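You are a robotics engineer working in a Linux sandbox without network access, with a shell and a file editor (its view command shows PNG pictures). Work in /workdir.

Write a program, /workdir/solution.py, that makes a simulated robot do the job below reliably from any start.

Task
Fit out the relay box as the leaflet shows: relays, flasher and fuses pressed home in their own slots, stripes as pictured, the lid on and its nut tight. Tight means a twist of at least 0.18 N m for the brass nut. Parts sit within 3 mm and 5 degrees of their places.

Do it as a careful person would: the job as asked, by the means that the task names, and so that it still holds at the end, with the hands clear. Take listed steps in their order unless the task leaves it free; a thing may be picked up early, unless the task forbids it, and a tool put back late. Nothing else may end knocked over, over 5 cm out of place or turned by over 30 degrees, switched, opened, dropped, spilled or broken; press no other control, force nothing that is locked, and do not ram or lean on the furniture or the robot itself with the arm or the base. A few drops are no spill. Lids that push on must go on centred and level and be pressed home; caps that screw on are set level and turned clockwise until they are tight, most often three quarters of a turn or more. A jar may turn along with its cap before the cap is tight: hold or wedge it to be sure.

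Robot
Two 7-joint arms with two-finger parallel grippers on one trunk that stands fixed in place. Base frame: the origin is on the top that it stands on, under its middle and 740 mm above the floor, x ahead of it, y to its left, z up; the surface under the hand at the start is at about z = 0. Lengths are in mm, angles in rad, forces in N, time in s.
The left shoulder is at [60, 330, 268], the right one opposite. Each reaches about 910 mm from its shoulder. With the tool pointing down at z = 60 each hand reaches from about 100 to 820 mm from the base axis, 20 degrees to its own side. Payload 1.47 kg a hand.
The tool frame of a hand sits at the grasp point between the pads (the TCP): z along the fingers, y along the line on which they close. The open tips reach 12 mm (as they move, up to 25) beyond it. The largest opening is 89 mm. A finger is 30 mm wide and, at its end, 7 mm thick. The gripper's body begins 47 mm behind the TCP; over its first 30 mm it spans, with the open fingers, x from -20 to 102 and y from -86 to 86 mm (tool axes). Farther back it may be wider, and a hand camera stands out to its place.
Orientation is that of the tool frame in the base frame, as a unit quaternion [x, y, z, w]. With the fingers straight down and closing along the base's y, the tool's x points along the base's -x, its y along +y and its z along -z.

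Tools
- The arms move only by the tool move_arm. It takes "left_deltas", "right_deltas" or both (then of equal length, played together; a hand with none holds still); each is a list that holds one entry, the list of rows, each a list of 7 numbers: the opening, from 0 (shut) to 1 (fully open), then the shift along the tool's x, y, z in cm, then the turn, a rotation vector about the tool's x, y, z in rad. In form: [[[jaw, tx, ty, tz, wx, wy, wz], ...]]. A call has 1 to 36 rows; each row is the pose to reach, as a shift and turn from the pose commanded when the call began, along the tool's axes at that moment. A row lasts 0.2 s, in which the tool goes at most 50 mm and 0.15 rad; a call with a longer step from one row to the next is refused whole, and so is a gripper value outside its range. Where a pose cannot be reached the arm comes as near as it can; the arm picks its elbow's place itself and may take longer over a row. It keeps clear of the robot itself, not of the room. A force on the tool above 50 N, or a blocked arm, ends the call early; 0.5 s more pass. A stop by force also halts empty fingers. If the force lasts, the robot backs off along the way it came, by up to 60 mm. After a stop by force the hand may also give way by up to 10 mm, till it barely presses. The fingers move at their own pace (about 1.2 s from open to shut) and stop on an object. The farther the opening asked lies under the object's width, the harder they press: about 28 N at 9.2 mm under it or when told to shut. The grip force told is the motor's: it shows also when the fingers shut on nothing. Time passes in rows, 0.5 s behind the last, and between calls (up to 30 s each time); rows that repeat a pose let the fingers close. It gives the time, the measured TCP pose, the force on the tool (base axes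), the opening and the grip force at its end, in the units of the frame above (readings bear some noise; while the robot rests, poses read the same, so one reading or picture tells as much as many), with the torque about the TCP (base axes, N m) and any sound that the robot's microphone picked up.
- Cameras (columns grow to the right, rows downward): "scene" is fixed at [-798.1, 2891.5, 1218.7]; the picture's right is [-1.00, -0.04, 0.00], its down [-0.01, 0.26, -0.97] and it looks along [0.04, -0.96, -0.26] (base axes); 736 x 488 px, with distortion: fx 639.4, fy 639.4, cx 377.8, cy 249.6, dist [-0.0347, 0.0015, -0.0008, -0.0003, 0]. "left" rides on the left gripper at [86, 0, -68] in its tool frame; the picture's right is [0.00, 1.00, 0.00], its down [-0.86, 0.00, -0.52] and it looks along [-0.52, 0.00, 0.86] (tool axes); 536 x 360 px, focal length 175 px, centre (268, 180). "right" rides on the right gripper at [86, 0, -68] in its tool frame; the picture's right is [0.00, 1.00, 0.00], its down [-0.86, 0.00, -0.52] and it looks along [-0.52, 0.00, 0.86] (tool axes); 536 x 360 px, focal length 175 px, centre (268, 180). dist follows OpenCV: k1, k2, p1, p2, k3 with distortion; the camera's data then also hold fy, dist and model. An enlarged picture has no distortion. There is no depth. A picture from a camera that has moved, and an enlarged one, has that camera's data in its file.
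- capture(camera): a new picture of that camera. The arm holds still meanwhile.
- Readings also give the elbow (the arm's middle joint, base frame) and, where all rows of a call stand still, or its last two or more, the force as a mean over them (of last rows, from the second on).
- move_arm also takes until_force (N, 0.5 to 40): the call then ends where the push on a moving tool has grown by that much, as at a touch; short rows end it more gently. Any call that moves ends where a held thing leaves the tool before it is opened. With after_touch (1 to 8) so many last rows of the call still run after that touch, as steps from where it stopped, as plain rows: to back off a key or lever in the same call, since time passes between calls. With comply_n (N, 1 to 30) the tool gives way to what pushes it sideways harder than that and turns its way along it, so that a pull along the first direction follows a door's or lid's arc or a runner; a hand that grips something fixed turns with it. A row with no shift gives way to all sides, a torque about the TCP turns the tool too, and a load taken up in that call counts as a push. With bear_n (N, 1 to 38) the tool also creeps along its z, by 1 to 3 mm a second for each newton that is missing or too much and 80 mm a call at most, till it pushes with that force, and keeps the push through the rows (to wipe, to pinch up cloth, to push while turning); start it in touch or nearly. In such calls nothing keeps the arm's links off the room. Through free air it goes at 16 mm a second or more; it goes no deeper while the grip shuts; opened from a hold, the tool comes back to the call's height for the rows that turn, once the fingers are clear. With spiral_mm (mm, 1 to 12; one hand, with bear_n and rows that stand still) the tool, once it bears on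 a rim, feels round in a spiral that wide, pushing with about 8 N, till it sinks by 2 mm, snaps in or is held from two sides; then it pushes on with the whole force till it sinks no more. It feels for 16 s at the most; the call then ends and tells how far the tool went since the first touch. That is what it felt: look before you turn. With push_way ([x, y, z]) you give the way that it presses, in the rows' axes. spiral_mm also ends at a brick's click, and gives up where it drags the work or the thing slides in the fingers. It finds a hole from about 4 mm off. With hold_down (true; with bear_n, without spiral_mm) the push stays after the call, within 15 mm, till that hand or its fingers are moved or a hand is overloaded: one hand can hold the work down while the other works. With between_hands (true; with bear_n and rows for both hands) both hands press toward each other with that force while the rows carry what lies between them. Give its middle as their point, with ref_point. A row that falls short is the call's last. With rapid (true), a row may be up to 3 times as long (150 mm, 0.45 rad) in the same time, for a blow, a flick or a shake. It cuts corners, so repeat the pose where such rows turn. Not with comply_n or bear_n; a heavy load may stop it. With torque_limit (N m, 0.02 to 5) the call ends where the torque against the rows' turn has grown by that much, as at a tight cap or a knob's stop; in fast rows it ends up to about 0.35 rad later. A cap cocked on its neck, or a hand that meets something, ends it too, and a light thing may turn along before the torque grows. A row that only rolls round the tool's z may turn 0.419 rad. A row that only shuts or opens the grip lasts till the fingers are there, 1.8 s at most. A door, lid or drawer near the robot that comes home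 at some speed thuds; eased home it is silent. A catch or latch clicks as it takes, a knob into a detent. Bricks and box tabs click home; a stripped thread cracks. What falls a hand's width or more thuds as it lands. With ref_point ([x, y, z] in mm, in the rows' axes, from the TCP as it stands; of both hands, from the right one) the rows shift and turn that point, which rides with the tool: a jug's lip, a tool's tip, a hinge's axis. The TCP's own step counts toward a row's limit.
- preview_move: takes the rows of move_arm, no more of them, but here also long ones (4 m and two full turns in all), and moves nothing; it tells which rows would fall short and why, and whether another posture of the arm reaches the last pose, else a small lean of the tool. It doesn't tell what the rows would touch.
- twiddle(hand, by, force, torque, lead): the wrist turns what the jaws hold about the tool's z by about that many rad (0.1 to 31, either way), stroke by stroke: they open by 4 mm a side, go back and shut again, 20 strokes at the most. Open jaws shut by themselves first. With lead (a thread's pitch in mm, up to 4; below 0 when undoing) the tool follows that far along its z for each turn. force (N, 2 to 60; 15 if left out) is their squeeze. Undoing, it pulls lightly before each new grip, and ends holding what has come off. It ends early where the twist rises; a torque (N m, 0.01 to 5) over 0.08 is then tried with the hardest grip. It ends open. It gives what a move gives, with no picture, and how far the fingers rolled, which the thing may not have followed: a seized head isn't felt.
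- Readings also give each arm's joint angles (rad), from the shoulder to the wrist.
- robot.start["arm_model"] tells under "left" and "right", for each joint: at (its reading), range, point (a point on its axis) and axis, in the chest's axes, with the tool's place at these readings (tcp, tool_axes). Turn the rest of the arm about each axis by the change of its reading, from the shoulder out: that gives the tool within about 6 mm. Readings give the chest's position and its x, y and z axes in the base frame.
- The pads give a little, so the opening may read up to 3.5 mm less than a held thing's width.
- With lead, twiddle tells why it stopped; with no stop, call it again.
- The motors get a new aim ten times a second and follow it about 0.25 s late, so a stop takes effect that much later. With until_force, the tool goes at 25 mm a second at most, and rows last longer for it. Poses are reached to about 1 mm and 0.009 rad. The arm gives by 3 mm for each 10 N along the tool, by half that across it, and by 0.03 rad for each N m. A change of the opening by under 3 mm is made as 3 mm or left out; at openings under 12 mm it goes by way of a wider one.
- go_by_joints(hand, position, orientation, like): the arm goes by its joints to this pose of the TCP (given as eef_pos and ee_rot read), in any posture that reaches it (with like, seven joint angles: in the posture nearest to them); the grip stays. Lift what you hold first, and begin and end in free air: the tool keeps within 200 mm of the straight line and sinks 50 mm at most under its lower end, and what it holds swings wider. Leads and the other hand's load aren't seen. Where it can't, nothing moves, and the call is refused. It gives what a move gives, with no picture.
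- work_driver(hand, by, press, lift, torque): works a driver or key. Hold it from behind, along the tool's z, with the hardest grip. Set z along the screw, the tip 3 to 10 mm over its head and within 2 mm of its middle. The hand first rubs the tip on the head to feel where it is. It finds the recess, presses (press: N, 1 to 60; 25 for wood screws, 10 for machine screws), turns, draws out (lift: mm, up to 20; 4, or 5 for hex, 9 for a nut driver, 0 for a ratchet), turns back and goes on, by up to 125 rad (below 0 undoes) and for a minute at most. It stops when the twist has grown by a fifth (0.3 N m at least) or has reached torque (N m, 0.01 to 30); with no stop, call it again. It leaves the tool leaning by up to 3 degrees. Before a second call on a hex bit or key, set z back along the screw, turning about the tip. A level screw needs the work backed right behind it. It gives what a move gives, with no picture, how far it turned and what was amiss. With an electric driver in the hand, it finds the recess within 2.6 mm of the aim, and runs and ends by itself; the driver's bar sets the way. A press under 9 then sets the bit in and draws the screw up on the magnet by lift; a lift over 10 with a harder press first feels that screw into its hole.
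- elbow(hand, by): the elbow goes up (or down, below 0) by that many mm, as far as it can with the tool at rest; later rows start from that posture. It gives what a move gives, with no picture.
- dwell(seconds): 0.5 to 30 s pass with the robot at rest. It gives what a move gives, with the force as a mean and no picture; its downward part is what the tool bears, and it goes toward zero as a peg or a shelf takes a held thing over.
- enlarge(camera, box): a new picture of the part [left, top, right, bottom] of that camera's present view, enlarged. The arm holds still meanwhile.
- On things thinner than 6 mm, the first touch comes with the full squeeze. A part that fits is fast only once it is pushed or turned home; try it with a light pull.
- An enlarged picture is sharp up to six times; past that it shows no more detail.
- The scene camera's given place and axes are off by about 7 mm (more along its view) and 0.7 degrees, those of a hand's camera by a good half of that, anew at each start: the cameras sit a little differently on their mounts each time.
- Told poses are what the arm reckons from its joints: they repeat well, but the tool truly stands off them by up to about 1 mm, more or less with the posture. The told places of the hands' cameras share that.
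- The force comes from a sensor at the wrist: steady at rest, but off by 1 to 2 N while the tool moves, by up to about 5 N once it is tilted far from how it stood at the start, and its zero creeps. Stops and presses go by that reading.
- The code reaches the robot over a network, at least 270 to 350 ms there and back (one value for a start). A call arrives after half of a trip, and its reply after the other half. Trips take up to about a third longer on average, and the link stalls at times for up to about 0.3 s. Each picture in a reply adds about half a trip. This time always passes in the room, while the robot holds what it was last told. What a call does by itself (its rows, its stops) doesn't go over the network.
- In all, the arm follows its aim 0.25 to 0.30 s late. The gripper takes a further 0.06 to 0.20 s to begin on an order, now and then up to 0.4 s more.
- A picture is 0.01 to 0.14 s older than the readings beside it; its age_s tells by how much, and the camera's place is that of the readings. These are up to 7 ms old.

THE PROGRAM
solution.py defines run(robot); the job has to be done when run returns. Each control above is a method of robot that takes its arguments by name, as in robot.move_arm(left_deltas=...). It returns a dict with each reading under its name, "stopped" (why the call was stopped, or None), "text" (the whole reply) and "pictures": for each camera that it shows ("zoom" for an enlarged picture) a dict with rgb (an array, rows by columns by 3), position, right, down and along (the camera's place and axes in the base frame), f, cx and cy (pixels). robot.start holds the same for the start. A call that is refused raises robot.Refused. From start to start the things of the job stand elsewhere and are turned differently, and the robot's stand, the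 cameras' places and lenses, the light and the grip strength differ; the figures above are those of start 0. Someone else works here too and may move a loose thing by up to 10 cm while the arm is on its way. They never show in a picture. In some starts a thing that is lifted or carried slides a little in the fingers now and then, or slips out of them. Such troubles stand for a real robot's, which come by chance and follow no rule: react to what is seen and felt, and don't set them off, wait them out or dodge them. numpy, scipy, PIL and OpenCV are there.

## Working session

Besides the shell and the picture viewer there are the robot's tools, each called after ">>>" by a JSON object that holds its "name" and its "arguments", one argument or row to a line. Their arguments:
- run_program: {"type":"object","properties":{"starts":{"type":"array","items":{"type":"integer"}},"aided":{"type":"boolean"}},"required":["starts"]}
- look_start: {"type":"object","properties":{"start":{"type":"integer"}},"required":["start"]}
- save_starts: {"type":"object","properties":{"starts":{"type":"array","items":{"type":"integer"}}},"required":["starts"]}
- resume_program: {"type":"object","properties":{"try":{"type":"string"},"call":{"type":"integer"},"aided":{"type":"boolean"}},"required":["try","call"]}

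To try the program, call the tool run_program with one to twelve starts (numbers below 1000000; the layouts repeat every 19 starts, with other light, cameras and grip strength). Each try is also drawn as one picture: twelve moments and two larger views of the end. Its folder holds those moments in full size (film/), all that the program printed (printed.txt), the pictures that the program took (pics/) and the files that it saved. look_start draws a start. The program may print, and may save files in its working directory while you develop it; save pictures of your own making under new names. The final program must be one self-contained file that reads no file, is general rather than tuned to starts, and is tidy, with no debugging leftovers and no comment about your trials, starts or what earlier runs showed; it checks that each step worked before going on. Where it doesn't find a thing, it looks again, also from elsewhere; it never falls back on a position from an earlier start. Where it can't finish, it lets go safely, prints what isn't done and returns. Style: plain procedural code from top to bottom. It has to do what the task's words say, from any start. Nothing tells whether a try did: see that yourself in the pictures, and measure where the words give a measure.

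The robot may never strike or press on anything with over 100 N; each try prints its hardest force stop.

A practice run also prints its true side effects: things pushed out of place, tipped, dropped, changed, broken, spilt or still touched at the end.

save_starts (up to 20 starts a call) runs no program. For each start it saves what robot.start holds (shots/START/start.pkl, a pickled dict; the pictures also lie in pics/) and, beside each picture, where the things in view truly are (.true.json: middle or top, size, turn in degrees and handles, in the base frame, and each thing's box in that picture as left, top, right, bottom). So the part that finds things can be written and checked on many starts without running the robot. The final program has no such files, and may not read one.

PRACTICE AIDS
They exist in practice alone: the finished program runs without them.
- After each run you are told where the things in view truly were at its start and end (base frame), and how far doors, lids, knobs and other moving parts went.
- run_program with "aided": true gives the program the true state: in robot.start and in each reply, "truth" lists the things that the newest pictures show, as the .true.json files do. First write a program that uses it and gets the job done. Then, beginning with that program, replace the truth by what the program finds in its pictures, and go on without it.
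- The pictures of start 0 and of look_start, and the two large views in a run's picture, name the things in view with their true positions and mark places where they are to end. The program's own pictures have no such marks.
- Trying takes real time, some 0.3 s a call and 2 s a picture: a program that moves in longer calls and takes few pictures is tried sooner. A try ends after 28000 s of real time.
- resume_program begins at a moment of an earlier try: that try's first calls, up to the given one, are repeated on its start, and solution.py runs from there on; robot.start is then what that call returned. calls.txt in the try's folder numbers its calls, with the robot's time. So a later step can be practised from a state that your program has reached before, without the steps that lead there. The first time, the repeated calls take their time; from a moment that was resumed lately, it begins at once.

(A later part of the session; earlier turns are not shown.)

```bash
cd /workdir; cat dev/p5_move.py dev/p6_look.py
```

```text
# ---------------------------------------------------------------- room to move

FULL_OPENING = 88.9
PALM = [block((-36, 36), (-52, 52), (-150, -46)), block((72, 112), (-13, 13), (-102, -65)),
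        block((36, 72), (-13, 13), (-125, -80)), block((-58, -30), (-18, 18), (-125, -80)),
        block((-60, 60), (-60, 60), (-330, -150))]


def tip_depth(opening):
    """How far the finger tips reach beyond the TCP."""
    return np.sqrt(54.7 ** 2 - (opening / 2 - 9.45) ** 2) - 30


def gripper(opening):
    """The hand's blocks in its tool frame; the fingers thicken in steps toward the palm."""
    steps = ((15, 7, 0), (10, 13.5, 9.5), (14, 26, 41), (14, 38, 48), (14, 50, 55))
    return [block((-half, half), (side * opening / 2, side * (opening / 2 + thick)),
                  (-47, tip_depth(opening) - back))
            for half, thick, back in steps for side in (-1, 1)] + PALM


def clearance(blocks, poses, around):
    """For each pose, the blocks' least gap to those around, or a bit less; below 0 they overlap."""
    if not around:
        return np.full(len(poses), 99.0)
    if len(poses) > 100:
        return np.concatenate([clearance(blocks, poses[k:k + 100], around)
                               for k in range(0, len(poses), 100)])
    (A, a), (B, b) = stacked(blocks), stacked(around)
    A, a = (np.array(poses)[:, None] @ A).reshape(-1, 4, 4), np.tile(a, (len(poses), 1))
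    centres = (A[None, :, :3, 3] - B[:, None, :3, 3]) @ B[:, :3, :3]
    gaps = norm((np.abs(centres) - b[:, None]).clip(0), axis=2).T - norm(a, axis=1)[:, None]
    i, j = np.nonzero(gaps < 16)
    R = B[j, :3, :3].swapaxes(1, 2) @ A[i, :3, :3]
    t = (B[j, None, :3, 3] - A[i, None, :3, 3]) @ A[i, :3, :3]
    own = np.broadcast_to(np.eye(3), R.shape)
    crossed = np.cross(own[:, :, None], R[:, None]).reshape(-1, 9, 3)
    axes = unit(np.concatenate([own, R, crossed + (1e-5, 0, 0)], axis=1))
    apart = (np.abs(axes @ t.swapaxes(1, 2)) - np.abs(axes) @ a[i, :, None]
             - np.abs(axes @ R.swapaxes(1, 2)) @ b[j, :, None])
    gaps[i, j] = apart.max(axis=(1, 2), initial=-99)
    return gaps.reshape(len(poses), -1).min(1)


def hand_blocks(hand, opening=None):
    """The blocks of a hand and of what it holds, in its tool frame."""
    held = S["held"][hand]
    if held:
        return gripper(held["width"]) + placed(inv(held["grip"]), held["shape"]["blocks"])
    return gripper(S["opening"][hand] if opening is None else opening)


def robot_blocks(hand):
    """What the hand must keep clear of on the robot itself."""
    return PEDESTALS + placed(tcp(other(hand)), hand_blocks(other(hand)))


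def blocks_of(parts):
    return [each for part in parts for each in placed(part["T"], part["shape"]["blocks"])]


def firm_things():
    return (fixtures() + placed(S["box"], CLUTTER) + placed(S["leaflet"], LEAFLET["blocks"])
            + blocks_of(S["fitted"]))


def loose_things(but=None):
    return blocks_of(part for part in S["loose"] if part is not but)


def obstacles(but=None):
    """The blocks of everything on the table, beginning with the table and the board."""
    return firm_things() + loose_things(but)


def wrist_roll(hand, T):
    """Roughly how far the wrist is rolled from the middle of its range (degrees)."""
    x, y = T[:2, 3] - S["arms"][hand]["point"][0][:2]
    return wrapped(heading(T) - np.degrees(np.arctan2(y, x)))


def wrist_end(hand, path):
    """Roughly how far from its middle the last joint is at the end of a path (degrees)."""
    rolls = [wrist_roll(hand, T) for T in (S["aim"][hand], *path)]
    return abs(np.degrees(S["reading"][hand + "_joint angles"][6])
               + wrapped(np.diff(rolls)).sum() * S["arms"][hand]["axis"][6][2])


def effort(hand, *poses):
    """A cost for rolling the wrist from pose to pose, and for coming near the arm's limits."""
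    rolls = np.array([wrist_roll(hand, T) for T in (S["aim"][hand], *poses)])
    wrists = np.array([apply(T, (0, 0, -269)) for T in poses]) - S["reading"]["chest position"]
    stretch, apart = (norm(wrists - S["arms"][each]["point"][0], axis=1)
                      for each in (hand, other(hand)))
    return (np.abs(np.diff(rolls)).sum() / 600 + (np.abs(rolls[1:]) - 140).clip(0).sum() / 60
            + (np.abs(stretch - 460) - 250).clip(0).sum() / 8 + (210 - apart).clip(0).sum() / 25
            + (190 - norm(wrists[:, :2], axis=1)).clip(0).sum() / 50)


# ---------------------------------------------------------------- moving

POSTURE = [-0.35, -0.55, -0.15, 2.2, -0.1, 1.5, 0.0]
DETOURS = [(0, 0), (140, 0), (190, 0), (240, 0), (140, 90), (240, 90), (290, 0), (190, 200),
           (330, 130)]


def call(control, **arguments):
    try:
        reply = getattr(S["robot"], control)(**arguments)
    except S["robot"].Refused as refusal:
        raise Trouble("the robot refused a call (%s)" % refusal)
    S["snaps"] += "snap" in reply["text"].partition("heard:")[2]
    if "left_eef_pos" in reply:
        S["reading"] = reply
    return reply


def tcp(hand):
    reading = S["reading"]
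    return pose(Rotation.from_quat(reading[hand + "_ee_rot"]).as_matrix(),
                reading[hand + "_eef_pos"])


def width(hand):
    return S["reading"][hand + "_grip_width"]


def force(hand):
    return np.array(S["reading"][hand + "_force"])


def side_of(hand):
    return 1 - 2 * HANDS.index(hand)


def other(hand):
    return HANDS[1 - HANDS.index(hand)]


def line(A, B, laps=0, step=45, bow=0):
    """Poses from A to B; laps adds full rolls about the tool's z, and bow a swerve ahead."""
    z = A[:3, :3].T @ B[:3, 2]
    swing = unit(np.cross((0, 0, 1), z)) * np.arccos(np.clip(z[2], -1, 1))
    roll = rotvec(spin(-swing) @ A[:3, :3].T @ B[:3, :3])[2] + 2 * np.pi * laps
    way = (B - A)[:3, 3]
    count = int(max((norm(way) + 4 * bow) / step, (norm(swing) + abs(roll)) / 0.145)) + 1
    return [pose(A[:3, :3] @ spin(swing * t) @ spin((0, 0, roll * t)),
                 A[:3, 3] + way * t + (4 * bow * t * (1 - t), 0, 0))
            for t in np.arange(1, count + 1) / count]


def rows_for(hand, path):
    """The rows for a path; their turns run on past half a turn without a jump."""
    jaw, rows, w = min(1, S["opening"][hand] / FULL_OPENING), [], np.zeros(3)
    for T in path:
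        D = inv(S["aim"][hand]) @ T
        axis = unit(rotvec(D))
        w = rotvec(D) + axis * 2 * np.pi * round(axis @ (w - rotvec(D)) / (2 * np.pi))
        rows.append([float(v) for v in (jaw, *D[:3, 3] / 10, *w)])
    return {hand + "_deltas": [rows]}


def play(hand, path, opening=None, **options):
    """Takes the tool through the poses; tells whether it went unhindered."""
    if opening is not None and not S["held"][hand]:
        S["opening"][hand] = opening
    for k in range(0, len(path), 21):
        piece = path[k:k + 21]
        reply = call("move_arm", **rows_for(hand, piece), **options)
        stopped = reply["stopped"] or "out of reach" in reply["text"]
        miss = inv(piece[-1]) @ tcp(hand)
        miss = np.r_[miss[:3, 3], rotvec(miss)]
        close = not stopped and norm(miss[:3]) < 1.3 and norm(miss[3:]) < 0.012
        S["aim"][hand] = piece[-1] @ small(0.3 * miss) if close else tcp(hand)
        check_hold(hand)
        if stopped:
            return False
    return True


def leave(part, T):
    """Notes about where a part has been left; it is the first of its kind to be sought."""
    S["loose"].append(dict(part, T=T, merit=2, views=[]))


def check_hold(hand):
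    held = S["held"][hand]
    if held and width(hand) < held["width"] - 6:
        S["held"][hand], T = None, tcp(hand) @ inv(held["grip"])
        lowest = corners(placed(T, held["shape"]["blocks"]))[:, 2].min()
        leave(held, shift(z=floor_under(middle(held["shape"], T)) - lowest) @ T)
        raise Trouble("the %s slipped out of the fingers" % held["kind"])


def move(hand, T, opening=None, step=45, **options):
    return play(hand, line(S["aim"][hand], T, step=step), opening, **options)


def advance(hand, distance, opening=None, step=45, **options):
    """Moves the tool along its own axis."""
    return move(hand, S["aim"][hand] @ shift(z=distance), opening, step, **options)


def set_jaws(hand, opening):
    play(hand, [S["aim"][hand]], opening)
    return width(hand)


def shortfall(hand, path):
    """Why the arm could not follow the path, if it could not."""
    reply = call("preview_move", **rows_for(hand, path[::-1 - len(path) // 34][::-1]))
    return None if "every row is in reach" in reply else reply["text"]


def route(hand, T, opening=None, then=()):
    """A free way to T, if there is one and the hand can go on from there through then; else None.

    It rises straight up, crosses above all loose things, if need be in a bow away from the
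    trunk, and comes straight down.
    """
    A, blocks, robot = S["aim"][hand], hand_blocks(hand, opening), robot_blocks(hand)
    onward = [P for ends in zip([T, *then], then) for P in line(*ends)]
    room = min(8, clearance(blocks, [A], robot)[0] - 1)
    if (clearance(blocks, [T], obstacles())[0] < 1
            or clearance(blocks, [T] + onward, robot).min() <= room):
        return None
    around = obstacles() + [UNSEEN]
    ends = {laps: wrist_end(hand, line(A, T, laps)) for laps in (0, 1, -1)}
    for laps in sorted((laps for laps in ends if ends[laps] < 260), key=ends.get):
        faults = []
        for height, bow in DETOURS:
            up, over = (shift(z=max(0, height - P[2, 3])) @ P for P in (A, T))
            rise = line(A, up) + [up] if up[2, 3] > A[2, 3] else []
            fall = [over] + line(over, T) if over[2, 3] > T[2, 3] else []
            path = rise + line(up, over, laps, bow=bow) + fall
            crossing = [up] + line(up, over, laps, 20, bow)
            if (clearance(blocks, crossing, around).min() > 15
                    and clearance(blocks, path + crossing, robot).min() > room):
                faults.append(shortfall(hand, path + onward))
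                if not faults[-1]:
                    return path
                if len(faults) == 5 or "7 at its end" in faults[-1]:
                    break
    return None


def follow(hand, path, opening=None):
    for rest in (path, path[-1:]):
        if not play(hand, rest, opening):
            break
        if norm((tcp(hand) - path[-1])[:3, 3]) < 4:
            return
    raise Trouble("the %s hand did not get where it was sent" % hand)


def travel(hand, goals, opening=None):
    """Goes to the first of the poses to which there is a way; tells whether there was one."""
    for T in goals:
        path = route(hand, T, opening)
        if path:
            follow(hand, path, opening)
            return True
    return False


def park(hand):
    """Takes the hand up and out to its own side, from where its camera watches the box.

    The arm's posture drifts as it works, so here it is set back to one with the elbow up.
    """
    side = side_of(hand)
    T = down((320, 520 * side, 340), 210 * side)
    if norm((T - tcp(hand))[:3, 3]) > 5 and not travel(hand, [T], 15):
        follow(hand, line(S["aim"][hand], shift(z=max(0, 260 - tcp(hand)[2, 3])) @ S["aim"][hand]))
    if norm(np.subtract(S["reading"][hand + "_joint angles"], POSTURE)) > 0.5:
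        call("go_by_joints", hand=hand, position=T[:3, 3].tolist(), like=POSTURE,
             orientation=Rotation.from_matrix(T[:3, :3]).as_quat().tolist())
        S["aim"][hand] = tcp(hand)
        check_hold(hand)
    if norm((T - tcp(hand))[:3, 3]) > 15:
        raise Trouble("the %s hand has no way out" % hand)


# ---------------------------------------------------------------- looking

# Where a hand surveys its own half of the table from: place beside the box, yaw and pitch.
STATIONS = [((55, 230, 370), 25, 17), ((-40, 290, 300), 90, 15), ((-110, 170, 300), 170, 15),
            ((20, 120, 260), 45, 25)]


def screens():
    """The blocks of the hands and of the fitted parts, which may hide things from a camera."""
    blocks = [each for hand in HANDS for each in placed(tcp(hand), gripper(width(hand))[:-4])]
    for part in S["fitted"]:
        blocks += placed(part["T"], part["shape"]["solid"])
    return blocks


def look(hand, point, half):
    """An enlarged picture that shows at least half mm to each side of the point."""
    lens = S["lens"][hand]
    M = inv(tcp(hand) @ lens["mount"] @ S["mount_error"][hand])
    whole = np.array(lens["rgb"].shape[1::-1])
    size = whole * np.clip(lens["f"] * half / apply(M, point)[2] / whole[1], 1 / 12, 1 / 2)
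    centre = np.clip(project(lens, M, point), size, whole - size)
    box = [int(round(v)) for v in (*centre - size, *centre + size)]
    view = make_view(call("enlarge", camera=hand, box=box)["pictures"]["zoom"], hand)
    return dict(view, hide=screens() + (fixtures() if hand in S["boxes"] else []))


def find_box():
    """Seeks the deck, turned any way, in front of the robot."""
    centre = shift(330, 0, DECK_HEIGHT)
    for half in (190, 320):
        for hand in HANDS:
            view = look(hand, centre[:3, 3], half)
            T, score = max((match_deck(view, centre @ turn("z", yaw), half, 2.0)
                            for yaw in range(0, 360, 4)), key=lambda match: match[1])
            if score > 0.35:
                return T
    raise Trouble("the box is not in sight")


def calibrate_camera(hand):
    side, centre, views = side_of(hand), S["box"][:3, 3], []
    park(other(hand))
    for place, yaw, pitch in (((20, 0, 150), 0, 0), ((0, 40 * side, 190), 80, 0),
                              ((-50, 0, 170), 160, 10), ((40, 170 * side, 310), 45, 15)):
        if travel(hand, [down(centre + place, side * (yaw + more), pitch) for more in (0, 25)]):
            views.append(look(hand, centre, 95))
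    S["box"] = S["boxes"][hand] = calibrate(hand, views, S["box"])


def begin(robot):
    """Finds the box and the leaflet, calibrates the cameras and surveys the table."""
    S.update(robot=robot, reading=robot.start, arms=robot.start["arm_model"], aim={}, opening={},
             lens={}, white={}, boxes={}, mount_error={}, held={}, loose=[], hints=[], fitted=[],
             missed=[], used=[], searches=0, snaps=0)
    for hand in HANDS:
        lens = make_view(robot.start["pictures"][hand], hand)
        S["lens"][hand] = dict(lens, mount=inv(tcp(hand)) @ lens["told"])
        S["aim"][hand], S["opening"][hand] = tcp(hand), width(hand)
        S["mount_error"][hand], S["held"][hand] = np.eye(4), None
    for hand in HANDS:
        move(hand, down((380, 270 * side_of(hand), 380), 25 * side_of(hand), 15))
    S["box"] = find_box()
    S["leaflet"] = S["box"] @ shift(110, 0, -DECK_HEIGHT)
    wide = [look(hand, S["box"][:3, 3], 999) for hand in HANDS]
    for hand in HANDS[::-1]:
        calibrate_camera(hand)
    leaflet, score = find_leaflet(wide)
    if score > 0.3:
        S["leaflet"] = leaflet
    for hand in HANDS:
        survey(hand, STATIONS[0], KINDS)


def survey(hand, station, kinds):
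    """Notes the parts that show on the hand's half of the table, and hints of others."""
    (x, y, z), yaw, pitch = station
    side, centre = side_of(hand), S["box"][:3, 3] * (1, 1, 0)
    park(other(hand))
    goals = [down(centre + (x, side * y, z), side * (yaw + more), pitch) for more in (0, 30)]
    if not travel(hand, goals, FULL_OPENING):
        return
    tiles = [(x, y, 125) for x in (-135, 35) for y in (95, 305)]
    if station is not STATIONS[0]:
        tiles += [(170, 260, 170), (-230, 120, 170)]
    views = (look(hand, centre + (x, side * y, BOARD_HEIGHT), half) for x, y, half in tiles)
    seen = [part for view in views for kind in kinds
            for part in sightings(view, kind, station is not STATIONS[0])]
    for part in sorted(seen, key=lambda part: -part["merit"]):
        if part["merit"] > 0.6 and not parts_near(place_of(part), 14):
            S["loose"].append(part)
        elif all(each["kind"] != part["kind"] or norm(place_of(each) - place_of(part)) > 30
                 for each in S["loose"] + S["fitted"] + S["hints"]):
            S["hints"].append(dict(part, merit=part["merit"] / 2, views=[]))


def close_views(point, half):
    """Two views of a point, from above and aslant; if need be the hand leans away from the trunk."""
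    pairs = [(cost + tilt / 20, about(point, turn("y", tilt)) @ down(point, yaw)
              @ shift(-75, 0, -80 - half), aside)
             for cost, aside in ((0, shift(85)), (0.4, shift(10, 85)), (0.4, shift(10, -85)))
             for yaw in range(0, 360, 30) for tilt in (0, 30)]
    for hand in hands_for(point):
        park(other(hand))
        pairs.sort(key=lambda pair: pair[0] + effort(hand, pair[1], pair[1] @ pair[2]))
        for _, first, aside in pairs[:50]:
            second = first @ aside
            room = clearance(gripper(60), line(first, second), obstacles() + [UNSEEN])
            path = room.min() > 10 and route(hand, first, 60, then=[second])
            if path:
                follow(hand, path, 60)
                view = look(hand, point, half)
                follow(hand, line(first, second))
                return [view, look(hand, point, half)]
    return None


def hands_for(point):
    return HANDS if point[1] > S["box"][1, 3] - 40 else HANDS[::-1]


def examine(kind, point):
    """Measures a part of this kind near the point, if there is one, and what lies beside it."""
    half = 58 + max(KINDS[kind][0]["half"])
    views = close_views(point, half)
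    stale = [part for part in S["loose"] if norm((place_of(part) - point)[:2]) < 55
             and (part["kind"] == kind or views and part["shape"] is not LID)]
    forget(*stale)
    if not views:
        return None
    likely = {part["kind"] for part in stale} | {"nut"} | {name for name in KINDS if "fuse" in name}
    fits = []
    for name in [kind] + [name for name in KINDS if name in likely - {kind}]:
        tried = [place_of(part) for part in fits if part["merit"] > 0.8]
        for pair in (views, views[::-1]):
            places = sorted(patches(pair[0], name), key=lambda place: norm(place - point))
            for place in places[:4] + [point] * (name == kind):
                if (norm((place - point)[:2]) < 1.2 * half and not parts_near(place, 14)
                        and all(norm(place - before) > 14 for before in tried)):
                    tried.append(place)
                    fits.append(locate(pair, name, place))
    found = []
    for part in sorted(fits, key=lambda part: -part["merit"]):
        least = 0.5 if part["kind"] == kind == "nut" else 0.55
        if part["merit"] > least and not parts_near(place_of(part), 12):
            S["loose"].append(part)
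            found += [part] * (part["kind"] == kind)
    return min(found, key=lambda part: norm(place_of(part) - point), default=None)


def find(kind):
    """A loose part of this kind, freshly measured; the table is searched again if need be."""
    while True:
        leads = [part for part in S["loose"] + S["hints"] if part["kind"] == kind]
        if leads:
            lead = max(leads, key=lambda part: part["merit"])
            part = examine(kind, place_of(lead))
            forget(lead)
            if part and norm((place_of(part) - place_of(lead))[:2]) > 25:
                part = examine(kind, place_of(part))
            if part:
                return part
        elif S["searches"] < 2 * len(STATIONS):
            S["searches"] += 1
            for hand in HANDS:
                survey(hand, STATIONS[S["searches"] % len(STATIONS)], [kind])
        else:
            raise Trouble("the %s is nowhere to be seen" % kind)
```

```bash
cd /workdir; cat dev/p3_fit.py dev/p4_find.py; cat dev/t13.py dev/build.sh
```

```text
# ---------------------------------------------------------------- fitting shapes to pictures

def make_view(picture, hand):
    axes = np.array([picture["right"], picture["down"], picture["along"]]).T
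    rgb = np.ascontiguousarray(picture["rgb"])
    tone = cv2.GaussianBlur(255 * (rgb.astype("f4") / 255) ** 0.7, (0, 0), 0.8)
    return {"hand": hand, "rgb": rgb, "tone": tone, "f": picture["f"], "hide": [], "cache": {},
            "centre": np.array([picture["cx"], picture["cy"]]) - 0.5,
            "told": pose(Rotation.from_matrix(axes).as_matrix(), picture["position"])}


def camera(view):
    return view["told"] @ S["mount_error"][view["hand"]]


def project(view, M, points):
    """Pixels of points whose frame has the pose M in the camera's."""
    c = apply(M, points)
    return c[..., :2] / np.maximum(c[..., 2:], 1) * view["f"] + view["centre"]


def sample(image, pixels):
    flat = pixels.astype("f4").reshape(len(pixels), -1, 2)
    values = cv2.remap(image, flat, None, cv2.INTER_LINEAR, borderMode=cv2.BORDER_REPLICATE)
    return values.reshape(pixels.shape[:-1] + image.shape[2:])


def in_picture(view, pixels, border=3):
    return ((pixels > border) & (pixels < np.array(view["rgb"].shape[1::-1]) - border)).all(-1)


def stacked(blocks):
    return np.array([B for B, _ in blocks]), np.array([half for _, half in blocks])


def hidden(points, eye, blocks, grow=0.0):
    """Which points have one of the blocks between them and the eye."""
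    if not blocks:
        return np.zeros(len(points), bool)
    B, half = stacked(blocks)
    start, half = (points - B[:, None, :3, 3]) @ B[:, :3, :3], half[:, None] + grow
    way = (eye - points) @ B[:, :3, :3] + 1e-9
    a, b = (-half - start) / way, (half - start) / way
    return (np.minimum(a, b).max(2).clip(0) < np.maximum(a, b).min(2).clip(max=1)).any(0)


def outline(view, shape, T):
    """The shape's edge samples that the view shows: points, pixels, normals, signs, weights."""
    M = inv(camera(view)) @ T
    eye, rows = inv(M)[:3, 3], shape["edges"]
    ray = unit(eye - rows[:, :3])
    first, second = (rows[:, 6:9] * ray).sum(1), (rows[:, 9:12] * ray).sum(1)
    crease = (first > 0) & (second > 0) & (np.abs(first - second) > 1e-6)
    keep = (np.maximum(first, second) > 0) & ~(crease & (rows[:, 16] > 0))
    keep &= np.abs((rows[:, 3:6] * ray).sum(1)) < 0.93
    rows, crease, ray = rows[keep], crease[keep], ray[keep]
    outward, grazed = unit(rows[:, 6:9] + rows[:, 9:12]), unit(np.cross(rows[:, 3:6], ray))
    grazed *= np.sign((grazed * outward).sum(1, keepdims=True))
    points = rows[:, :3] + rows[:, 17:] * np.where(crease[:, None], outward, grazed)
    pixels = project(view, M, points)
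    keep = in_picture(view, pixels) & ~hidden(points, eye, shape["solid"], -0.8)
    keep &= ~hidden(apply(T, points), apply(T, eye), view["hide"], -0.8)
    rows, crease, points, pixels = rows[keep], crease[keep], points[keep], pixels[keep]
    normals = unit(project(view, M, points + 0.1 * rows[:, 3:6]) - pixels)[:, ::-1] * (1, -1)
    bright = project(view, M, points + 0.1 * rows[:, 12:15]) - pixels
    signs = np.sign((bright * normals).sum(1).round(9))
    return points, pixels, normals, signs, rows[:, 15] * np.where(crease, 0.4, 1)


def edge_offsets(view, pixels, normals, signs, reach):
    """How far along each normal the picture's edge lies (pixels), and how clear it is (0..1)."""
    steps = np.arange(-np.ceil(reach) - 1, np.ceil(reach) + 1.1, 0.5)
    line = pixels[:, None] + steps[:, None] * normals[:, None]
    along = (normals[:, ::-1] * (1, -1))[:, None]
    profile = sum(sample(view["tone"], line + k * along) for k in (-3, -1.5, 0, 1.5, 3)) / 5
    slope, steps = profile[:, 3:] - profile[:, :-3], steps[1:-2] + 0.25
    strength = norm(slope, axis=2) * (signs[:, None] * slope.sum(2) >= 0)
    left, mid, right = strength[:, :-2], strength[:, 1:-1], strength[:, 2:]
    peak = (mid >= left) & (mid > right)
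    merit = peak * np.sqrt(mid) * np.exp(-0.7 * (steps[1:-1] / reach) ** 2)
    at = np.arange(len(pixels)), merit.argmax(1)
    bend = np.minimum(left[at] - 2 * mid[at] + right[at], -1e-6)
    offsets = steps[1:-1][at[1]] + 0.25 * np.clip((left[at] - right[at]) / bend, -1, 1)
    return offsets, peak[at] * np.clip((mid[at] - 3) / 9, 0, 1)


def matches(view, shape, T, reach):
    """Edge samples, with the pixels where the picture has them; reach is in mm."""
    points, pixels, normals, signs, weight = outline(view, shape, T)
    scale = view["f"] / max(20, (inv(camera(view)) @ T)[2, 3])
    if not len(points):
        return points, pixels, normals, weight, weight, scale
    offsets, clear = edge_offsets(view, pixels, normals, signs, max(1.5, reach * scale))
    return points, pixels + offsets[:, None] * normals, normals, weight, clear, scale


def refine(views, shape, T, spread, axes=None, least=15, reaches=(2.5, 2, 1.5, 1, 0.7, 0.5, 0.5)):
    """Fits the pose; spread tells how far it may be off (mm and degrees), in the frame axes.

    Gives the pose and the share of its edges that the pictures bear out, counting at least
    so many edge samples.
    """
    prior, D = T, inv(shift(*T[:3, 3]) if axes is None else axes) @ T
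    Q = np.kron(np.eye(2), D[:3, :3])
    Q[:3, 3:] = np.cross(D[:3, 3], D[:3, :3].T).T
    stiffness = Q.T / (np.array(spread) * np.r_[1, 1, 1, np.radians([1, 1, 1])]) ** 2 @ Q
    for reach in reaches:
        found = [(view, matches(view, shape, T, reach)) for view in views]
        for _ in range(2):
            off = inv(prior) @ T
            H, g = stiffness, -stiffness @ np.r_[off[:3, 3], rotvec(off)]
            borne = total = 1e-9
            for view, (points, pixels, normals, weight, clear, scale) in found:
                M = inv(camera(view)) @ T
                c = apply(M, points)
                miss = ((pixels - project(view, M, points)) * normals).sum(1) / scale
                pull = np.c_[normals, -(normals * c[:, :2]).sum(1) / c[:, 2]]
                pull = (pull * (view["f"] / scale / c[:, 2:])) @ M[:3, :3]
                J = np.c_[pull, np.cross(points, pull)]
                w = weight * clear / (1 + (miss / max(0.4 * reach, 0.5 / scale)) ** 2) / 0.3
                H, g = H + (J.T * w) @ J, g + (J.T * w) @ miss
                borne += (weight * clear * np.exp(-(miss / max(0.5, 1.2 / scale)) ** 2)).sum()
                total += weight.sum()
            T = T @ small(np.linalg.solve(H, g))
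    return T, borne / max(total, least)


def edge_maps(view, slack):
    """For eight directions, how clear an edge there is within slack pixels of each pixel."""
    slack = int(np.clip(round(slack), 1, 12))
    cache = view["cache"]
    if slack not in cache:
        tone = cv2.GaussianBlur(view["tone"], (0, 0), 0.5 + 0.15 * slack)
        gx, gy = (cv2.Sobel(tone, cv2.CV_32F, 1 - k, k) / 8 for k in (0, 1))
        xx, xy, yy = (gx * gx).sum(2), (gx * gy).sum(2), (gy * gy).sum(2)
        angle, size = 0.5 * np.arctan2(2 * xy, xx - yy), np.sqrt(xx + yy)
        size = np.clip((size - 1.5) / 4, 0, 1) * (size > 0.8 * cv2.dilate(size, np.ones((5, 5))))
        disc = cv2.getStructuringElement(cv2.MORPH_ELLIPSE, (2 * slack + 1,) * 2)
        maps = [cv2.dilate((size * np.cos(angle - k * np.pi / 8) ** 16).astype("f4"), disc)
                for k in range(8)]
        cache[slack] = np.uint8([255 * cv2.GaussianBlur(m, (0, 0), 0.6 * slack) for m in maps])
    return cache[slack]


def sweep(views, shape, T, offsets, slack):
    """How well the shape's edges are borne out when it is shifted by each of the offsets."""
    borne, total = np.zeros(len(offsets)), 0
    for view in views:
        points, _, normals, _, weight = outline(view, shape, T)
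        M = inv(camera(view))
        maps = edge_maps(view, slack * view["f"] / max(20, (M @ T)[2, 3]))
        pixels = project(view, M, apply(T, points) + offsets[:, None])
        u, v = np.rint(pixels).astype(int).transpose(2, 0, 1)
        way = np.rint(np.arctan2(normals[:, 1], normals[:, 0]) * 8 / np.pi).astype(int) % 8
        found = maps[way, v.clip(0, maps.shape[1] - 1), u.clip(0, maps.shape[2] - 1)]
        borne += (found * in_picture(view, pixels, 0)) @ weight / 255
        total += weight.sum()
    return borne / max(total, 15)


def slid(views, shape, T, offsets, slack=1.2):
    """The best of the shifted poses, after its score."""
    scores = sweep(views, shape, T, offsets, slack)
    return scores.max(), shift(*offsets[scores.argmax()]) @ T


def best(guesses, count):
    return [T for _, T in sorted(guesses, key=lambda guess: -guess[0])[:count]]


def plan_view(view, T, xs, ys):
    """The picture laid onto the x-y plane of T (rows along x), and where it has pixels."""
    points = np.c_[grid(xs, ys), np.zeros(len(xs) * len(ys))].reshape(len(xs), len(ys), 3)
    pixels = project(view, inv(camera(view)) @ T, points)
    return sample(view["rgb"], pixels), in_picture(view, pixels, 1)


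def match_deck(view, T, reach, step):
    """The deck's best match within reach of T, at T's heading and height."""
    rows, columns = 2 * int(53 / step) + 1, 2 * int(91 / step) + 1
    drawing = cv2.resize(DECK["drawing"], (columns, rows), interpolation=cv2.INTER_AREA)
    n = int(reach / step)
    xs, ys = ((np.arange(size + 2 * n) - size // 2 - n) * step for size in (rows, columns))
    rgb, valid = plan_view(view, T, xs, ys)
    grey = rgb.astype("f4").mean(2)
    detail = (grey - cv2.GaussianBlur(grey, (0, 0), 6 / step)) * valid + 1e-3 * grey
    drawing = cv2.GaussianBlur(drawing - cv2.GaussianBlur(drawing, (0, 0), 6 / step), (0, 0), 0.7)
    _, score, _, (j, i) = cv2.minMaxLoc(cv2.matchTemplate(detail, drawing, cv2.TM_CCOEFF_NORMED))
    return T @ shift((i - n) * step, (j - n) * step), score


def calibrate(hand, views, box):
    """Finds how the hand's camera sits on its mount, and the box, from views of the deck."""
    sigma = np.r_[5, 5, 5, [0.01] * 3, 20, 20, 0.2, 0.1,
                  np.tile([0.4, 0.4, 0.4, 0.001, 0.001, 0.001], len(views))]
    found, whites = [], []
    for view in views:
        T = max((match_deck(view, shift(z=z) @ box, 20, 1.0) for z in span(12, 2)),
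                key=lambda match: match[1])[0]
        T, score = refine([view], DECK, T, (9, 9, 9, 1, 1, 1),
                          reaches=(1.5, 1.2, 1, 0.8, 0.5, 0.5))
        if score < 0.5:
            raise Trouble("the box's deck is not plain in the %s camera" % hand)
        found.append(matches(view, DECK, T, 0.5))
        rgb, valid = plan_view(view, T, span(50, 2), span(90, 2))
        whites.append(np.median(rgb[valid], axis=0))
    S["white"][hand] = np.median(whites, axis=0)

    def residuals(x):
        T = box @ small([*x[6:9], 0, 0, x[9]])
        out = [x / sigma]
        for k, (view, (points, pixels, normals, weight, clear, _)) in enumerate(zip(views, found)):
            M = inv(view["told"] @ small(x[10 + 6 * k:16 + 6 * k]) @ small(x[:6])) @ T
            miss = ((project(view, M, points) - pixels) * normals).sum(1)
            out.append(weight * clear * miss)
        return np.concatenate(out)

    x = np.zeros(len(sigma))
    S["mount_error"][hand] = np.eye(4)
    x = least_squares(residuals, x, x_scale=sigma).x
    S["mount_error"][hand] = small(x[:6])
    return box @ small([*x[6:9], 0, 0, x[9]])


# ---------------------------------------------------------------- finding parts

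def middle(shape, T):
    return apply(T, (0, 0, shape["height"] / 2))


def place_of(part):
    return middle(part["shape"], part["T"])


def parts_near(point, reach):
    known = S["loose"] + [part for part in S["fitted"] if part["shape"] is not LID]
    return [part for part in known if norm((place_of(part) - point)[:2]) < reach
            and abs(place_of(part)[2] - point[2]) < 30]


def forget(*parts):
    for name in ("loose", "hints"):
        S[name] = [part for part in S[name] if all(part is not gone for gone in parts)]


def hsv_of(view):
    balanced = cv2.GaussianBlur(view["rgb"], (0, 0), 0.8) / S["white"][view["hand"]]
    return cv2.cvtColor(balanced.astype("f4"), cv2.COLOR_RGB2HSV)


def paint_match(hsv, paint):
    hue, tolerance, pale, vivid, dark, bright = paint
    h, s, v = np.moveaxis(hsv, -1, 0)
    margins = [(tolerance - np.abs(wrapped(h - hue))) / 6,
               (s - pale) / 0.1, (vivid - s) / 0.06, (v - dark) / 0.12, (bright - v) / 0.12]
    return np.clip(np.min(margins, axis=0) + 0.5, 0, 1).astype("f4")


def paint_map(view, kind):
    cache = view["cache"]
    if kind not in cache:
        hsv = hsv_of(view)
        cache[kind] = paint_match(hsv, KINDS[kind][1])
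        if kind == "nut":
            cache[kind] = np.maximum(cache[kind], 0.55 * paint_match(hsv, GLARE))
    return cache[kind]


def paint_share(views, kind, T):
    """How much of the part's body shows its paint, in the view that shows it best."""
    shape, shares = KINDS[kind][0], [0.0]
    points = apply(T, grid(*[(-0.6, 0, 0.6)] * 3) * (*shape["half"], shape["height"] / 2)
                   + (0, 0, shape["height"] / 2))
    for view in views:
        pixels = project(view, inv(camera(view)), points)
        shown = in_picture(view, pixels) & ~hidden(points, camera(view)[:3, 3], view["hide"])
        if shown.sum() > 8:
            shares.append(sample(paint_map(view, kind), pixels[shown]).mean())
    return max(shares)


def peaks(image, least, radius):
    size = 2 * int(radius) + 1
    return np.argwhere((image > least) & (image == cv2.dilate(image, np.ones((size, size)))))


def patches(view, kind):
    """Places where the view may show a part of this kind."""
    if kind == "lid":
        return handle_places(view)
    radius = 10 * view["f"] / norm(camera(view)[:3, 3] - ground_point(view, BOARD_HEIGHT))
    paint = paint_map(view, kind)
    inner, outer = (cv2.GaussianBlur(paint, (0, 0), k * radius) for k in (0.55, 2.2))
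    return [resting_point(view, at[::-1]) for at in peaks(inner - outer, 0.16, radius)]


def hole_places(view, height):
    """Where the view shows small dark holes in a grey face, taken to be at this height."""
    radius = 3.9 * view["f"] / norm(camera(view)[:3, 3] - ground_point(view, height))
    grey = cv2.GaussianBlur(np.log(view["rgb"].mean(2, dtype="f4") + 8), (0, 0), 0.3 * radius)
    size = int(1.8 * radius + 0.5)
    ring = cv2.circle(np.zeros((2 * size + 1,) * 2, "u1"), (size, size), size, 1)
    depth = cv2.GaussianBlur(cv2.erode(grey, ring) - grey, (0, 0), 0.2 * radius)
    painted = cv2.GaussianBlur(paint_map(view, "lid"), (0, 0), 2 * radius) > 0.3
    return [ground_point(view, height, at[::-1]) for at in peaks(depth * painted, 0.2, 2 * radius)]


def handle_places(view):
    """The lid's handle is about as grey as the board; it is sought by its hole and its outline."""
    T = shift(*ground_point(view, BOARD_HEIGHT + LID["pins"]))
    holes = [hole - (0, 0, 5) for hole in hole_places(view, T[2, 3] + LID["height"])]
    steps = span(min(150, 270 * norm((camera(view) - T)[:3, 3]) / view["f"]), 3)
    offsets = grid(steps, steps, [0])
    view = dict(view, hide=[])
    scores = np.max([sweep([view], LID, T @ turn("z", yaw), offsets, 2.5)
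                     for yaw in range(0, 180, 6)], axis=0).reshape(len(steps), -1)
    found = sorted(peaks(scores, 0.25, 8), key=lambda at: -scores[tuple(at)])
    places = [middle(LID, T) + (*steps[at], 0) for at in found[:3]]
    return holes + [place for place in places if all(norm(place - hole) > 14 for hole in holes)]


def ground_point(view, height, pixel=None):
    """Where the ray through a pixel (else through the picture's middle) meets a level plane."""
    pixel = np.array(view["rgb"].shape[1::-1]) / 2 if pixel is None else pixel
    eye = camera(view)
    ray = eye[:3, :3] @ np.r_[(pixel - view["centre"]) / view["f"], 1]
    return eye[:3, 3] + ray * (height - eye[2, 3]) / min(ray[2], -0.05)


def resting_point(view, pixel):
    """Where the middle of a small part is that shows at a pixel, if it rests on something."""
    for height in sorted({B[2, 3] + half[2] for B, half in fixtures()[:-1]}, reverse=True):
        point = ground_point(view, height + 9, pixel)
        if floor_under(point) > height - 1:
            break
    return point


def corners(blocks):
    return np.concatenate([apply(B, grid(*[(-1, 1)] * 3) * half) for B, half in blocks])


def fixtures():
    """The blocks of all that is fixed, with the stud last."""
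    covered = any(part["shape"] is LID for part in S["fitted"])
    cover = placed(LID_SEAT, LID["blocks"]) if covered else []
    return [TABLE, *placed(S["box"], [BOARD, *RACKS, *HOUSING, *cover, *DECK["solid"]])]


def floor_under(point):
    """The height of the highest fixed top under a point."""
    return max(B[2, 3] + half[2] for B, half in fixtures()[:-1]
               if B is TABLE[0] or (np.abs(apply(inv(B), point)) < half)[:2].all())


def off_pedestals(points):
    """How far points are from the axis of the nearer arm."""
    return norm(np.abs(points[..., :2]) - PEDESTALS[0][0][:2, 3], axis=-1)


def about(point, rotation):
    return shift(*point) @ rotation @ shift(*-point)


def level_pose(shape, T):
    """The pose in which the part would rest squarely on what is under it, if T is near one."""
    centre = middle(shape, T)
    up = np.eye(3)[np.abs(T[2, :3]).argmax()]
    if shape["round"] and not up[2]:
        up = unit(T[2, :3] * (1, 1, 0))
    up = T[:3, :3] @ up * np.sign(T[2, :3] @ up)
    T = about(centre, pose(spin(np.cross(up, (0, 0, 1))))) @ T
    lifts = [floor_under(centre + (dx, dy, 0)) - corners(placed(T, shape[body]))[:, 2].min()
             for body in ("solid", "blocks") for dx, dy in grid((-4, 0, 4), (-4, 0, 4))]
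    lift = min(lifts, key=abs)
    return shift(z=lift) @ T if abs(lift) < 6 and up[2] > 0.975 else None


def fit_part(views, kind, T):
    """Fits a part's pose, squarely at rest where the pictures allow that."""
    shape = KINDS[kind][0]
    T, score = refine(views, shape, T, (4, 4, 4, 10, 10, 10))
    level = level_pose(shape, T)
    if level is not None:
        level, level_score = refine(views, shape, level, (4, 4, 0.1, 0.02, 0.02, 10))
        if level_score > 0.87 * score:
            T, score = level, max(score, level_score) + 0.03
    sunk = floor_under(middle(shape, T)) - middle(shape, T)[2]
    paint = paint_share(views, kind, T)
    merit = score * min(1, 0.4 + paint) * (1 if sunk < 0 else 0.8)
    return {"kind": kind, "shape": shape, "T": T, "merit": merit,
            "views": [dict(view, cache={}) for view in views]}


def ray_offsets(view, point, depths, reach):
    """Shifts along the view's ray through a point, and up to reach beside it."""
    along = np.multiply.outer(depths, unit(point - camera(view)[:3, 3]))
    return (along[:, None] + grid(span(reach, 1.5), span(reach, 1.5), [0])).reshape(-1, 3)


def rough_poses(view, kind, point, reach, rests=None):
    """The likeliest ways for a part to lie near a point, as one view has them."""
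    shape, guesses = KINDS[kind][0], []
    depths, reach = (np.arange(-72, 25, 12), 4.5) if shape is LID and not rests else ([0], reach)
    offsets = ray_offsets(view, point, depths, reach)
    paint = cv2.blur(paint_map(view, kind), (9, 9))
    painted = 0.7 + 0.3 * sample(paint, project(view, inv(camera(view)), point + offsets))
    view = dict(view, hide=[])
    for rest, period in shape["rests"][:rests]:
        turned = []
        for yaw in range(0, period, 5 if shape is LID else 10):
            T = shift(*point) @ turn("z", yaw) @ rest @ shift(z=-shape["height"] / 2)
            scores = sweep([view], shape, T, offsets, 1.2) * painted
            turned.append((scores.max(), shift(*offsets[scores.argmax()]) @ T))
        guesses += sorted(turned, key=lambda guess: -guess[0])[:2]
    return sorted(guesses, key=lambda guess: -guess[0])


def sightings(view, kind, thorough):
    """The parts of a kind that one view may show; unless thorough, plugs are taken to stand."""
    rests = None if thorough or kind.endswith(("fuse", "nut")) else 1
    for point in patches(view, kind):
        x, y, _ = apply(inv(S["box"]), point)
        on_box = abs(x) < 68 and abs(y) < 115
        behind = apply(inv(S["leaflet"]), point)
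        if (behind[0] > 0 and abs(behind[1]) < 215 or off_pedestals(point) < 80 or abs(y) > 410
                or not thorough and (on_box or parts_near(point, 12))):
            continue
        rough = rough_poses(view, kind, point, 6, rests)
        if rough[0][0] > 0.3:
            part = max((fit_part([view], kind, T) for T in best(rough, 3)),
                       key=lambda part: part["merit"])
            if part["merit"] > 0.42:
                yield part


def locate(views, kind, point):
    """Finds a part, lying or leaning in any way, that the first view shows near a point."""
    shape, fits = KINDS[kind][0], []
    rough = best(rough_poses(views[0], kind, point, 9), 10)
    offsets = ray_offsets(views[0], point, span(30, 1.5), 1.5)
    for angle in (0, 18):
        leans = [turn("z", way) @ turn("x", angle) @ turn("z", -way)
                 for way in range(0, 360 if angle else 1, 45)]
        guesses = [slid(views, shape, about(middle(shape, T), lean) @ T, offsets)
                   for T in rough for lean in leans]
        fits += [fit_part(views, kind, T) for T in best(guesses, 5)]
        found = max(fits, key=lambda part: part["merit"])
        if found["merit"] > 0.8:
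            break
    return found


def find_leaflet(views):
    offsets = grid(span(60, 4), span(160, 4), [0]) @ S["box"][:3, :3].T
    guesses = [slid(views, LEAFLET, S["box"] @ shift(150, 0, -DECK_HEIGHT) @ turn("z", yaw),
                    offsets, 3) for yaw in span(9, 1.5)]
    return refine(views, LEAFLET, best(guesses, 1)[0], (5, 5, 1, 0.1, 1, 2), reaches=(4, 3, 2))
exec(open('/workdir/dev/off.py').read())
def toolstr(T): return '%s l%.0f c%.0f' % (np.round(T[:3, 3], 1), lean(T), np.degrees(np.arctan2(-T[1, 0], -T[0, 0])))
V=views(sys.argv[1]); v=V[int(sys.argv[2])]; restore(v); kind=sys.argv[3]
S['missed']=[]
part=[p for p in S['loose'] if p['kind']==kind][-1]; print(partstr(part))
seat=dict(PLUGS+[('nut',NUT_SEAT),('lid',LID_SEAT)])[kind]
for p in list(pick_plans(part,seat))[:24]:
    T=part['T']@p['grip']; ob=obstacles(but=part); g=gripper(p['width']+2*p['gap'])
    C=np.array([[clearance([b],[shift(z=2.3)@T],[o])[0] for o in ob] for b in g]); C[:,:2]=99
    k=np.argsort(C.ravel())[:3]
    print('%.1f'%p['cost'],p['hand'][0],p['then'],p['width'],p['gap'],toolstr(T),[(*map(int,np.unravel_index(i,C.shape)),round(float(C.ravel()[i]),1)) for i in k])
#!/bin/bash
cd /workdir/dev; if [ "$1" = final ]; then cat p[1-8]_*.py > ../solution.py; else cat p[1-8]_*.py debug.py $1 > ../solution.py; fi; python3 -c "import sys;sys.path.insert(0,'/workdir');import solution" && wc -l ../solution.py
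```

```bash
cd /workdir; cat dev/off.py | head -60; cat dev/t21.py; time python3 dev/t13.py 020_start22 120 'yellow fuse'
```

```text
import sys,pickle,time,glob;sys.path.insert(0,'/workdir/dev')
from rect import load,rect,gam
for f in sorted(glob.glob('/workdir/dev/p[0-9]_*.py')): exec(open(f).read())
np.set_printoptions(precision=2, suppress=True, linewidth=170)
def brief(T): return '%s %s' % (np.round(T[:3, 3], 1), np.round(Rotation.from_matrix(T[:3, :3]).as_rotvec(degrees=True), 1))
def draw(view,shape,T,sc=1.5,col=(0,255,0),g=1):
    im=cv2.resize(gam(view['rgb'],g)[...,::-1],None,fx=sc,fy=sc,interpolation=cv2.INTER_CUBIC).copy()
    for sh,TT in (zip(shape,T) if isinstance(shape,list) else [(shape,T)]):
        for u in outline(view,sh,TT)[1]: cv2.circle(im,tuple(np.rint(((u+.5)*sc-.5)*8).astype(int)),8,col,-1,cv2.LINE_AA,3)
    return im
def crop(view,shape,T,half=28,size=400,g=.7,dots=True):
    M=inv(camera(view));c=apply(T,(0,0,(shape['height']-shape['pins']*(shape is not LID))/2));u=project(view,M,c);sc=size/2/(half*view['f']/apply(M,c)[2])
    A=np.array([[sc,0,size/2-sc*u[0]],[0,sc,size/2-sc*u[1]]])
    im=cv2.warpAffine(gam(view['rgb'],g)[...,::-1].copy(),A,(size,size),flags=cv2.INTER_CUBIC)
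    if dots:
        for p in outline(view,shape,T)[1]: cv2.circle(im,tuple(np.rint((A@[*p,1])*8).astype(int)),8,(0,255,0),-1,cv2.LINE_AA,3)
    return im
def sheet(ims,cols=3):
    ims=list(ims)
    while len(ims)%cols: ims.append(ims[0]*0)
    cv2.imwrite('/workdir/v/a.png',np.vstack([np.hstack(ims[i:i+cols]) for i in range(0,len(ims),cols)]))
def views_of(run):
    L=load(run)
    V=[dict(make_view(p,p['hand']),name=p['name'],truth=p['truth'],tcp=p['tcp'],width=p['width'],state=p.get('state')) for p in L]
    for v in V: v['hide']=[b for h in HANDS for b in placed(v['tcp'][h],gripper(v['width'][h])[:-4])]
    return V
def restore(v): S.update(pickle.loads(v['state']))
def setup(run,quiet=False):
    S['mount_error']={h:np.eye(4) for h in HANDS};S['white']={}
    V=views_of(run)
    c=[t for p in V for t in p['truth'] if t['name']=='relay box'][0]['centre']
    for h in HANDS:
        t=time.time()
        B=calibrate(h,[v for v in V if v['hand']==h and v['name'][:4] in ('deck','surv')],shift(c[0],c[1],58))
        X=S['mount_error'][h]
        if not quiet: print(run,h,X[:3,3],np.degrees(rotvec(X)),'box',B[:3,3]-[c[0],c[1],58],round(heading(B),2),round(time.time()-t,1))
    return V,B
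def restore(v):
    S.update(pickle.loads(v['state']))
    for p in S['loose']+S['fitted']+[h for h in S['held'].values() if h]: p['shape']=KINDS[p['kind']][0]; p['views']=[]
    S.setdefault('arms',pickle.load(open('/workdir/shots/0/start.pkl','rb'))['arm_model'])
def views(run):
    V=views_of(run)
    for v in V:
        restore(v)
        if v['hand'] in S['boxes']: v['hide']+=fixtures()
        for p in S['fitted']: v['hide']+=placed(p['T'],p['shape']['solid'])
    return V
def partstr(p): return '%s %s z%s m%.2f' % (p['kind'], np.round(place_of(p)), np.round(p['T'][:3, 2], 2), p['merit'])
exec(open('/workdir/dev/off.py').read())
def toolstr(T): return '%s l%.0f c%.0f' % (np.round(T[:3, 3], 1), lean(T), np.degrees(np.arctan2(-T[1, 0], -T[0, 0])))
V=views('020_start30'); v=V[141]; restore(v); S['missed']=[]
part=[p for p in S['loose'] if p['kind']=='red fuse'][-1]
for c,g,a,gap,then in list(other_grips(part))[::2]:
    T=part['T']@g; ob=obstacles(but=part); G=gripper(a+2*gap)
    C=np.array([[clearance([b],[shift(z=2.3)@T],[o])[0] for o in ob] for b in G]); C[:,:2]=99
    k=np.argsort(C.ravel())[:3]
    print('%.1f'%c,a,gap,then,toolstr(T),T[:3,2],[(*map(int,np.unravel_index(i,C.shape)),round(float(C.ravel()[i]),1)) for i in k])
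print([(t['name'],t['centre'],t['size']) for t in v['truth'] if 'coil' in t['name'] or 'cyl' in t['name']])
print({t['name']:(t['centre'],t['size']) for v in V for t in v['truth'] if 'tape' in t['name']})
yellow fuse [254. 162.  16.] z[ 0.93  0.36 -0.  ] m0.95
8.2 l lay 34.3 4.5 [248.  159.9  37.9] l0 c111 [(0, 2, 0.0), (2, 4, 0.3), (0, 4, 0.4)]
8.7 l lay 34.3 4.5 [248.  159.9  37.9] l0 c-69 [(1, 2, 0.0), (3, 4, 0.3), (1, 4, 0.4)]
9.5 r lay 34.3 4.5 [248.  159.9  37.9] l0 c-69 [(1, 2, 0.0), (3, 4, 0.3), (1, 4, 0.4)]
9.7 r lay 34.3 4.5 [248.  159.9  37.9] l0 c111 [(0, 2, 0.0), (2, 4, 0.3), (0, 4, 0.4)]
9.7 l lay 34.3 1.5 [248.1 159.7  38.7] l15 c111 [(0, 4, 1.0), (0, 2, 1.3), (2, 4, 1.7)]
9.8 r lay 34.3 1.5 [248.1 159.7  38.7] l15 c-69 [(1, 4, 1.0), (1, 2, 1.3), (3, 4, 1.7)]
10.0 r lay 34.3 1.5 [248.1 159.7  38.7] l15 c111 [(0, 4, 1.0), (0, 2, 1.3), (2, 4, 1.7)]
10.3 l lay 34.3 1.5 [248.1 159.7  38.7] l15 c-69 [(1, 4, 1.0), (1, 2, 1.3), (3, 4, 1.7)]
10.4 l pass 24.4 1.5 [226.6 151.6  36.1] l0 c21 [(3, 2, -0.1), (1, 2, 4.1), (0, 5, 16.7)]
10.5 l pass 24.4 1.5 [226.6 151.6  36.1] l0 c-159 [(2, 2, -0.1), (0, 2, 4.1), (1, 5, 16.7)]
10.5 r lay 34.3 2.5 [247.9 160.2  41. ] l30 c-69 [(1, 4, 1.2), (1, 2, 3.2), (3, 4, 4.3)]
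10.7 r lay 34.3 2.5 [247.9 160.2  41. ] l30 c111 [(0, 4, 1.2), (0, 2, 3.2), (2, 4, 4.3)]
11.6 r pass 24.4 1.5 [226.6 151.6  36.1] l0 c-159 [(2, 2, -0.1), (0, 2, 4.1), (1, 5, 16.7)]
11.7 r pass 24.4 1.5 [226.6 151.6  36.1] l0 c21 [(3, 2, -0.1), (1, 2, 4.1), (0, 5, 16.7)]
14.7 l lay 34.3 2.5 [247.9 160.2  41. ] l30 c111 [(0, 4, 1.2), (0, 2, 3.2), (2, 4, 4.3)]
15.2 l lay 34.3 2.5 [247.9 160.2  41. ] l30 c-69 [(1, 4, 1.2), (1, 2, 3.2), (3, 4, 4.3)]
real	0m2.582s
user	0m2.212s
sys	0m0.470s
```

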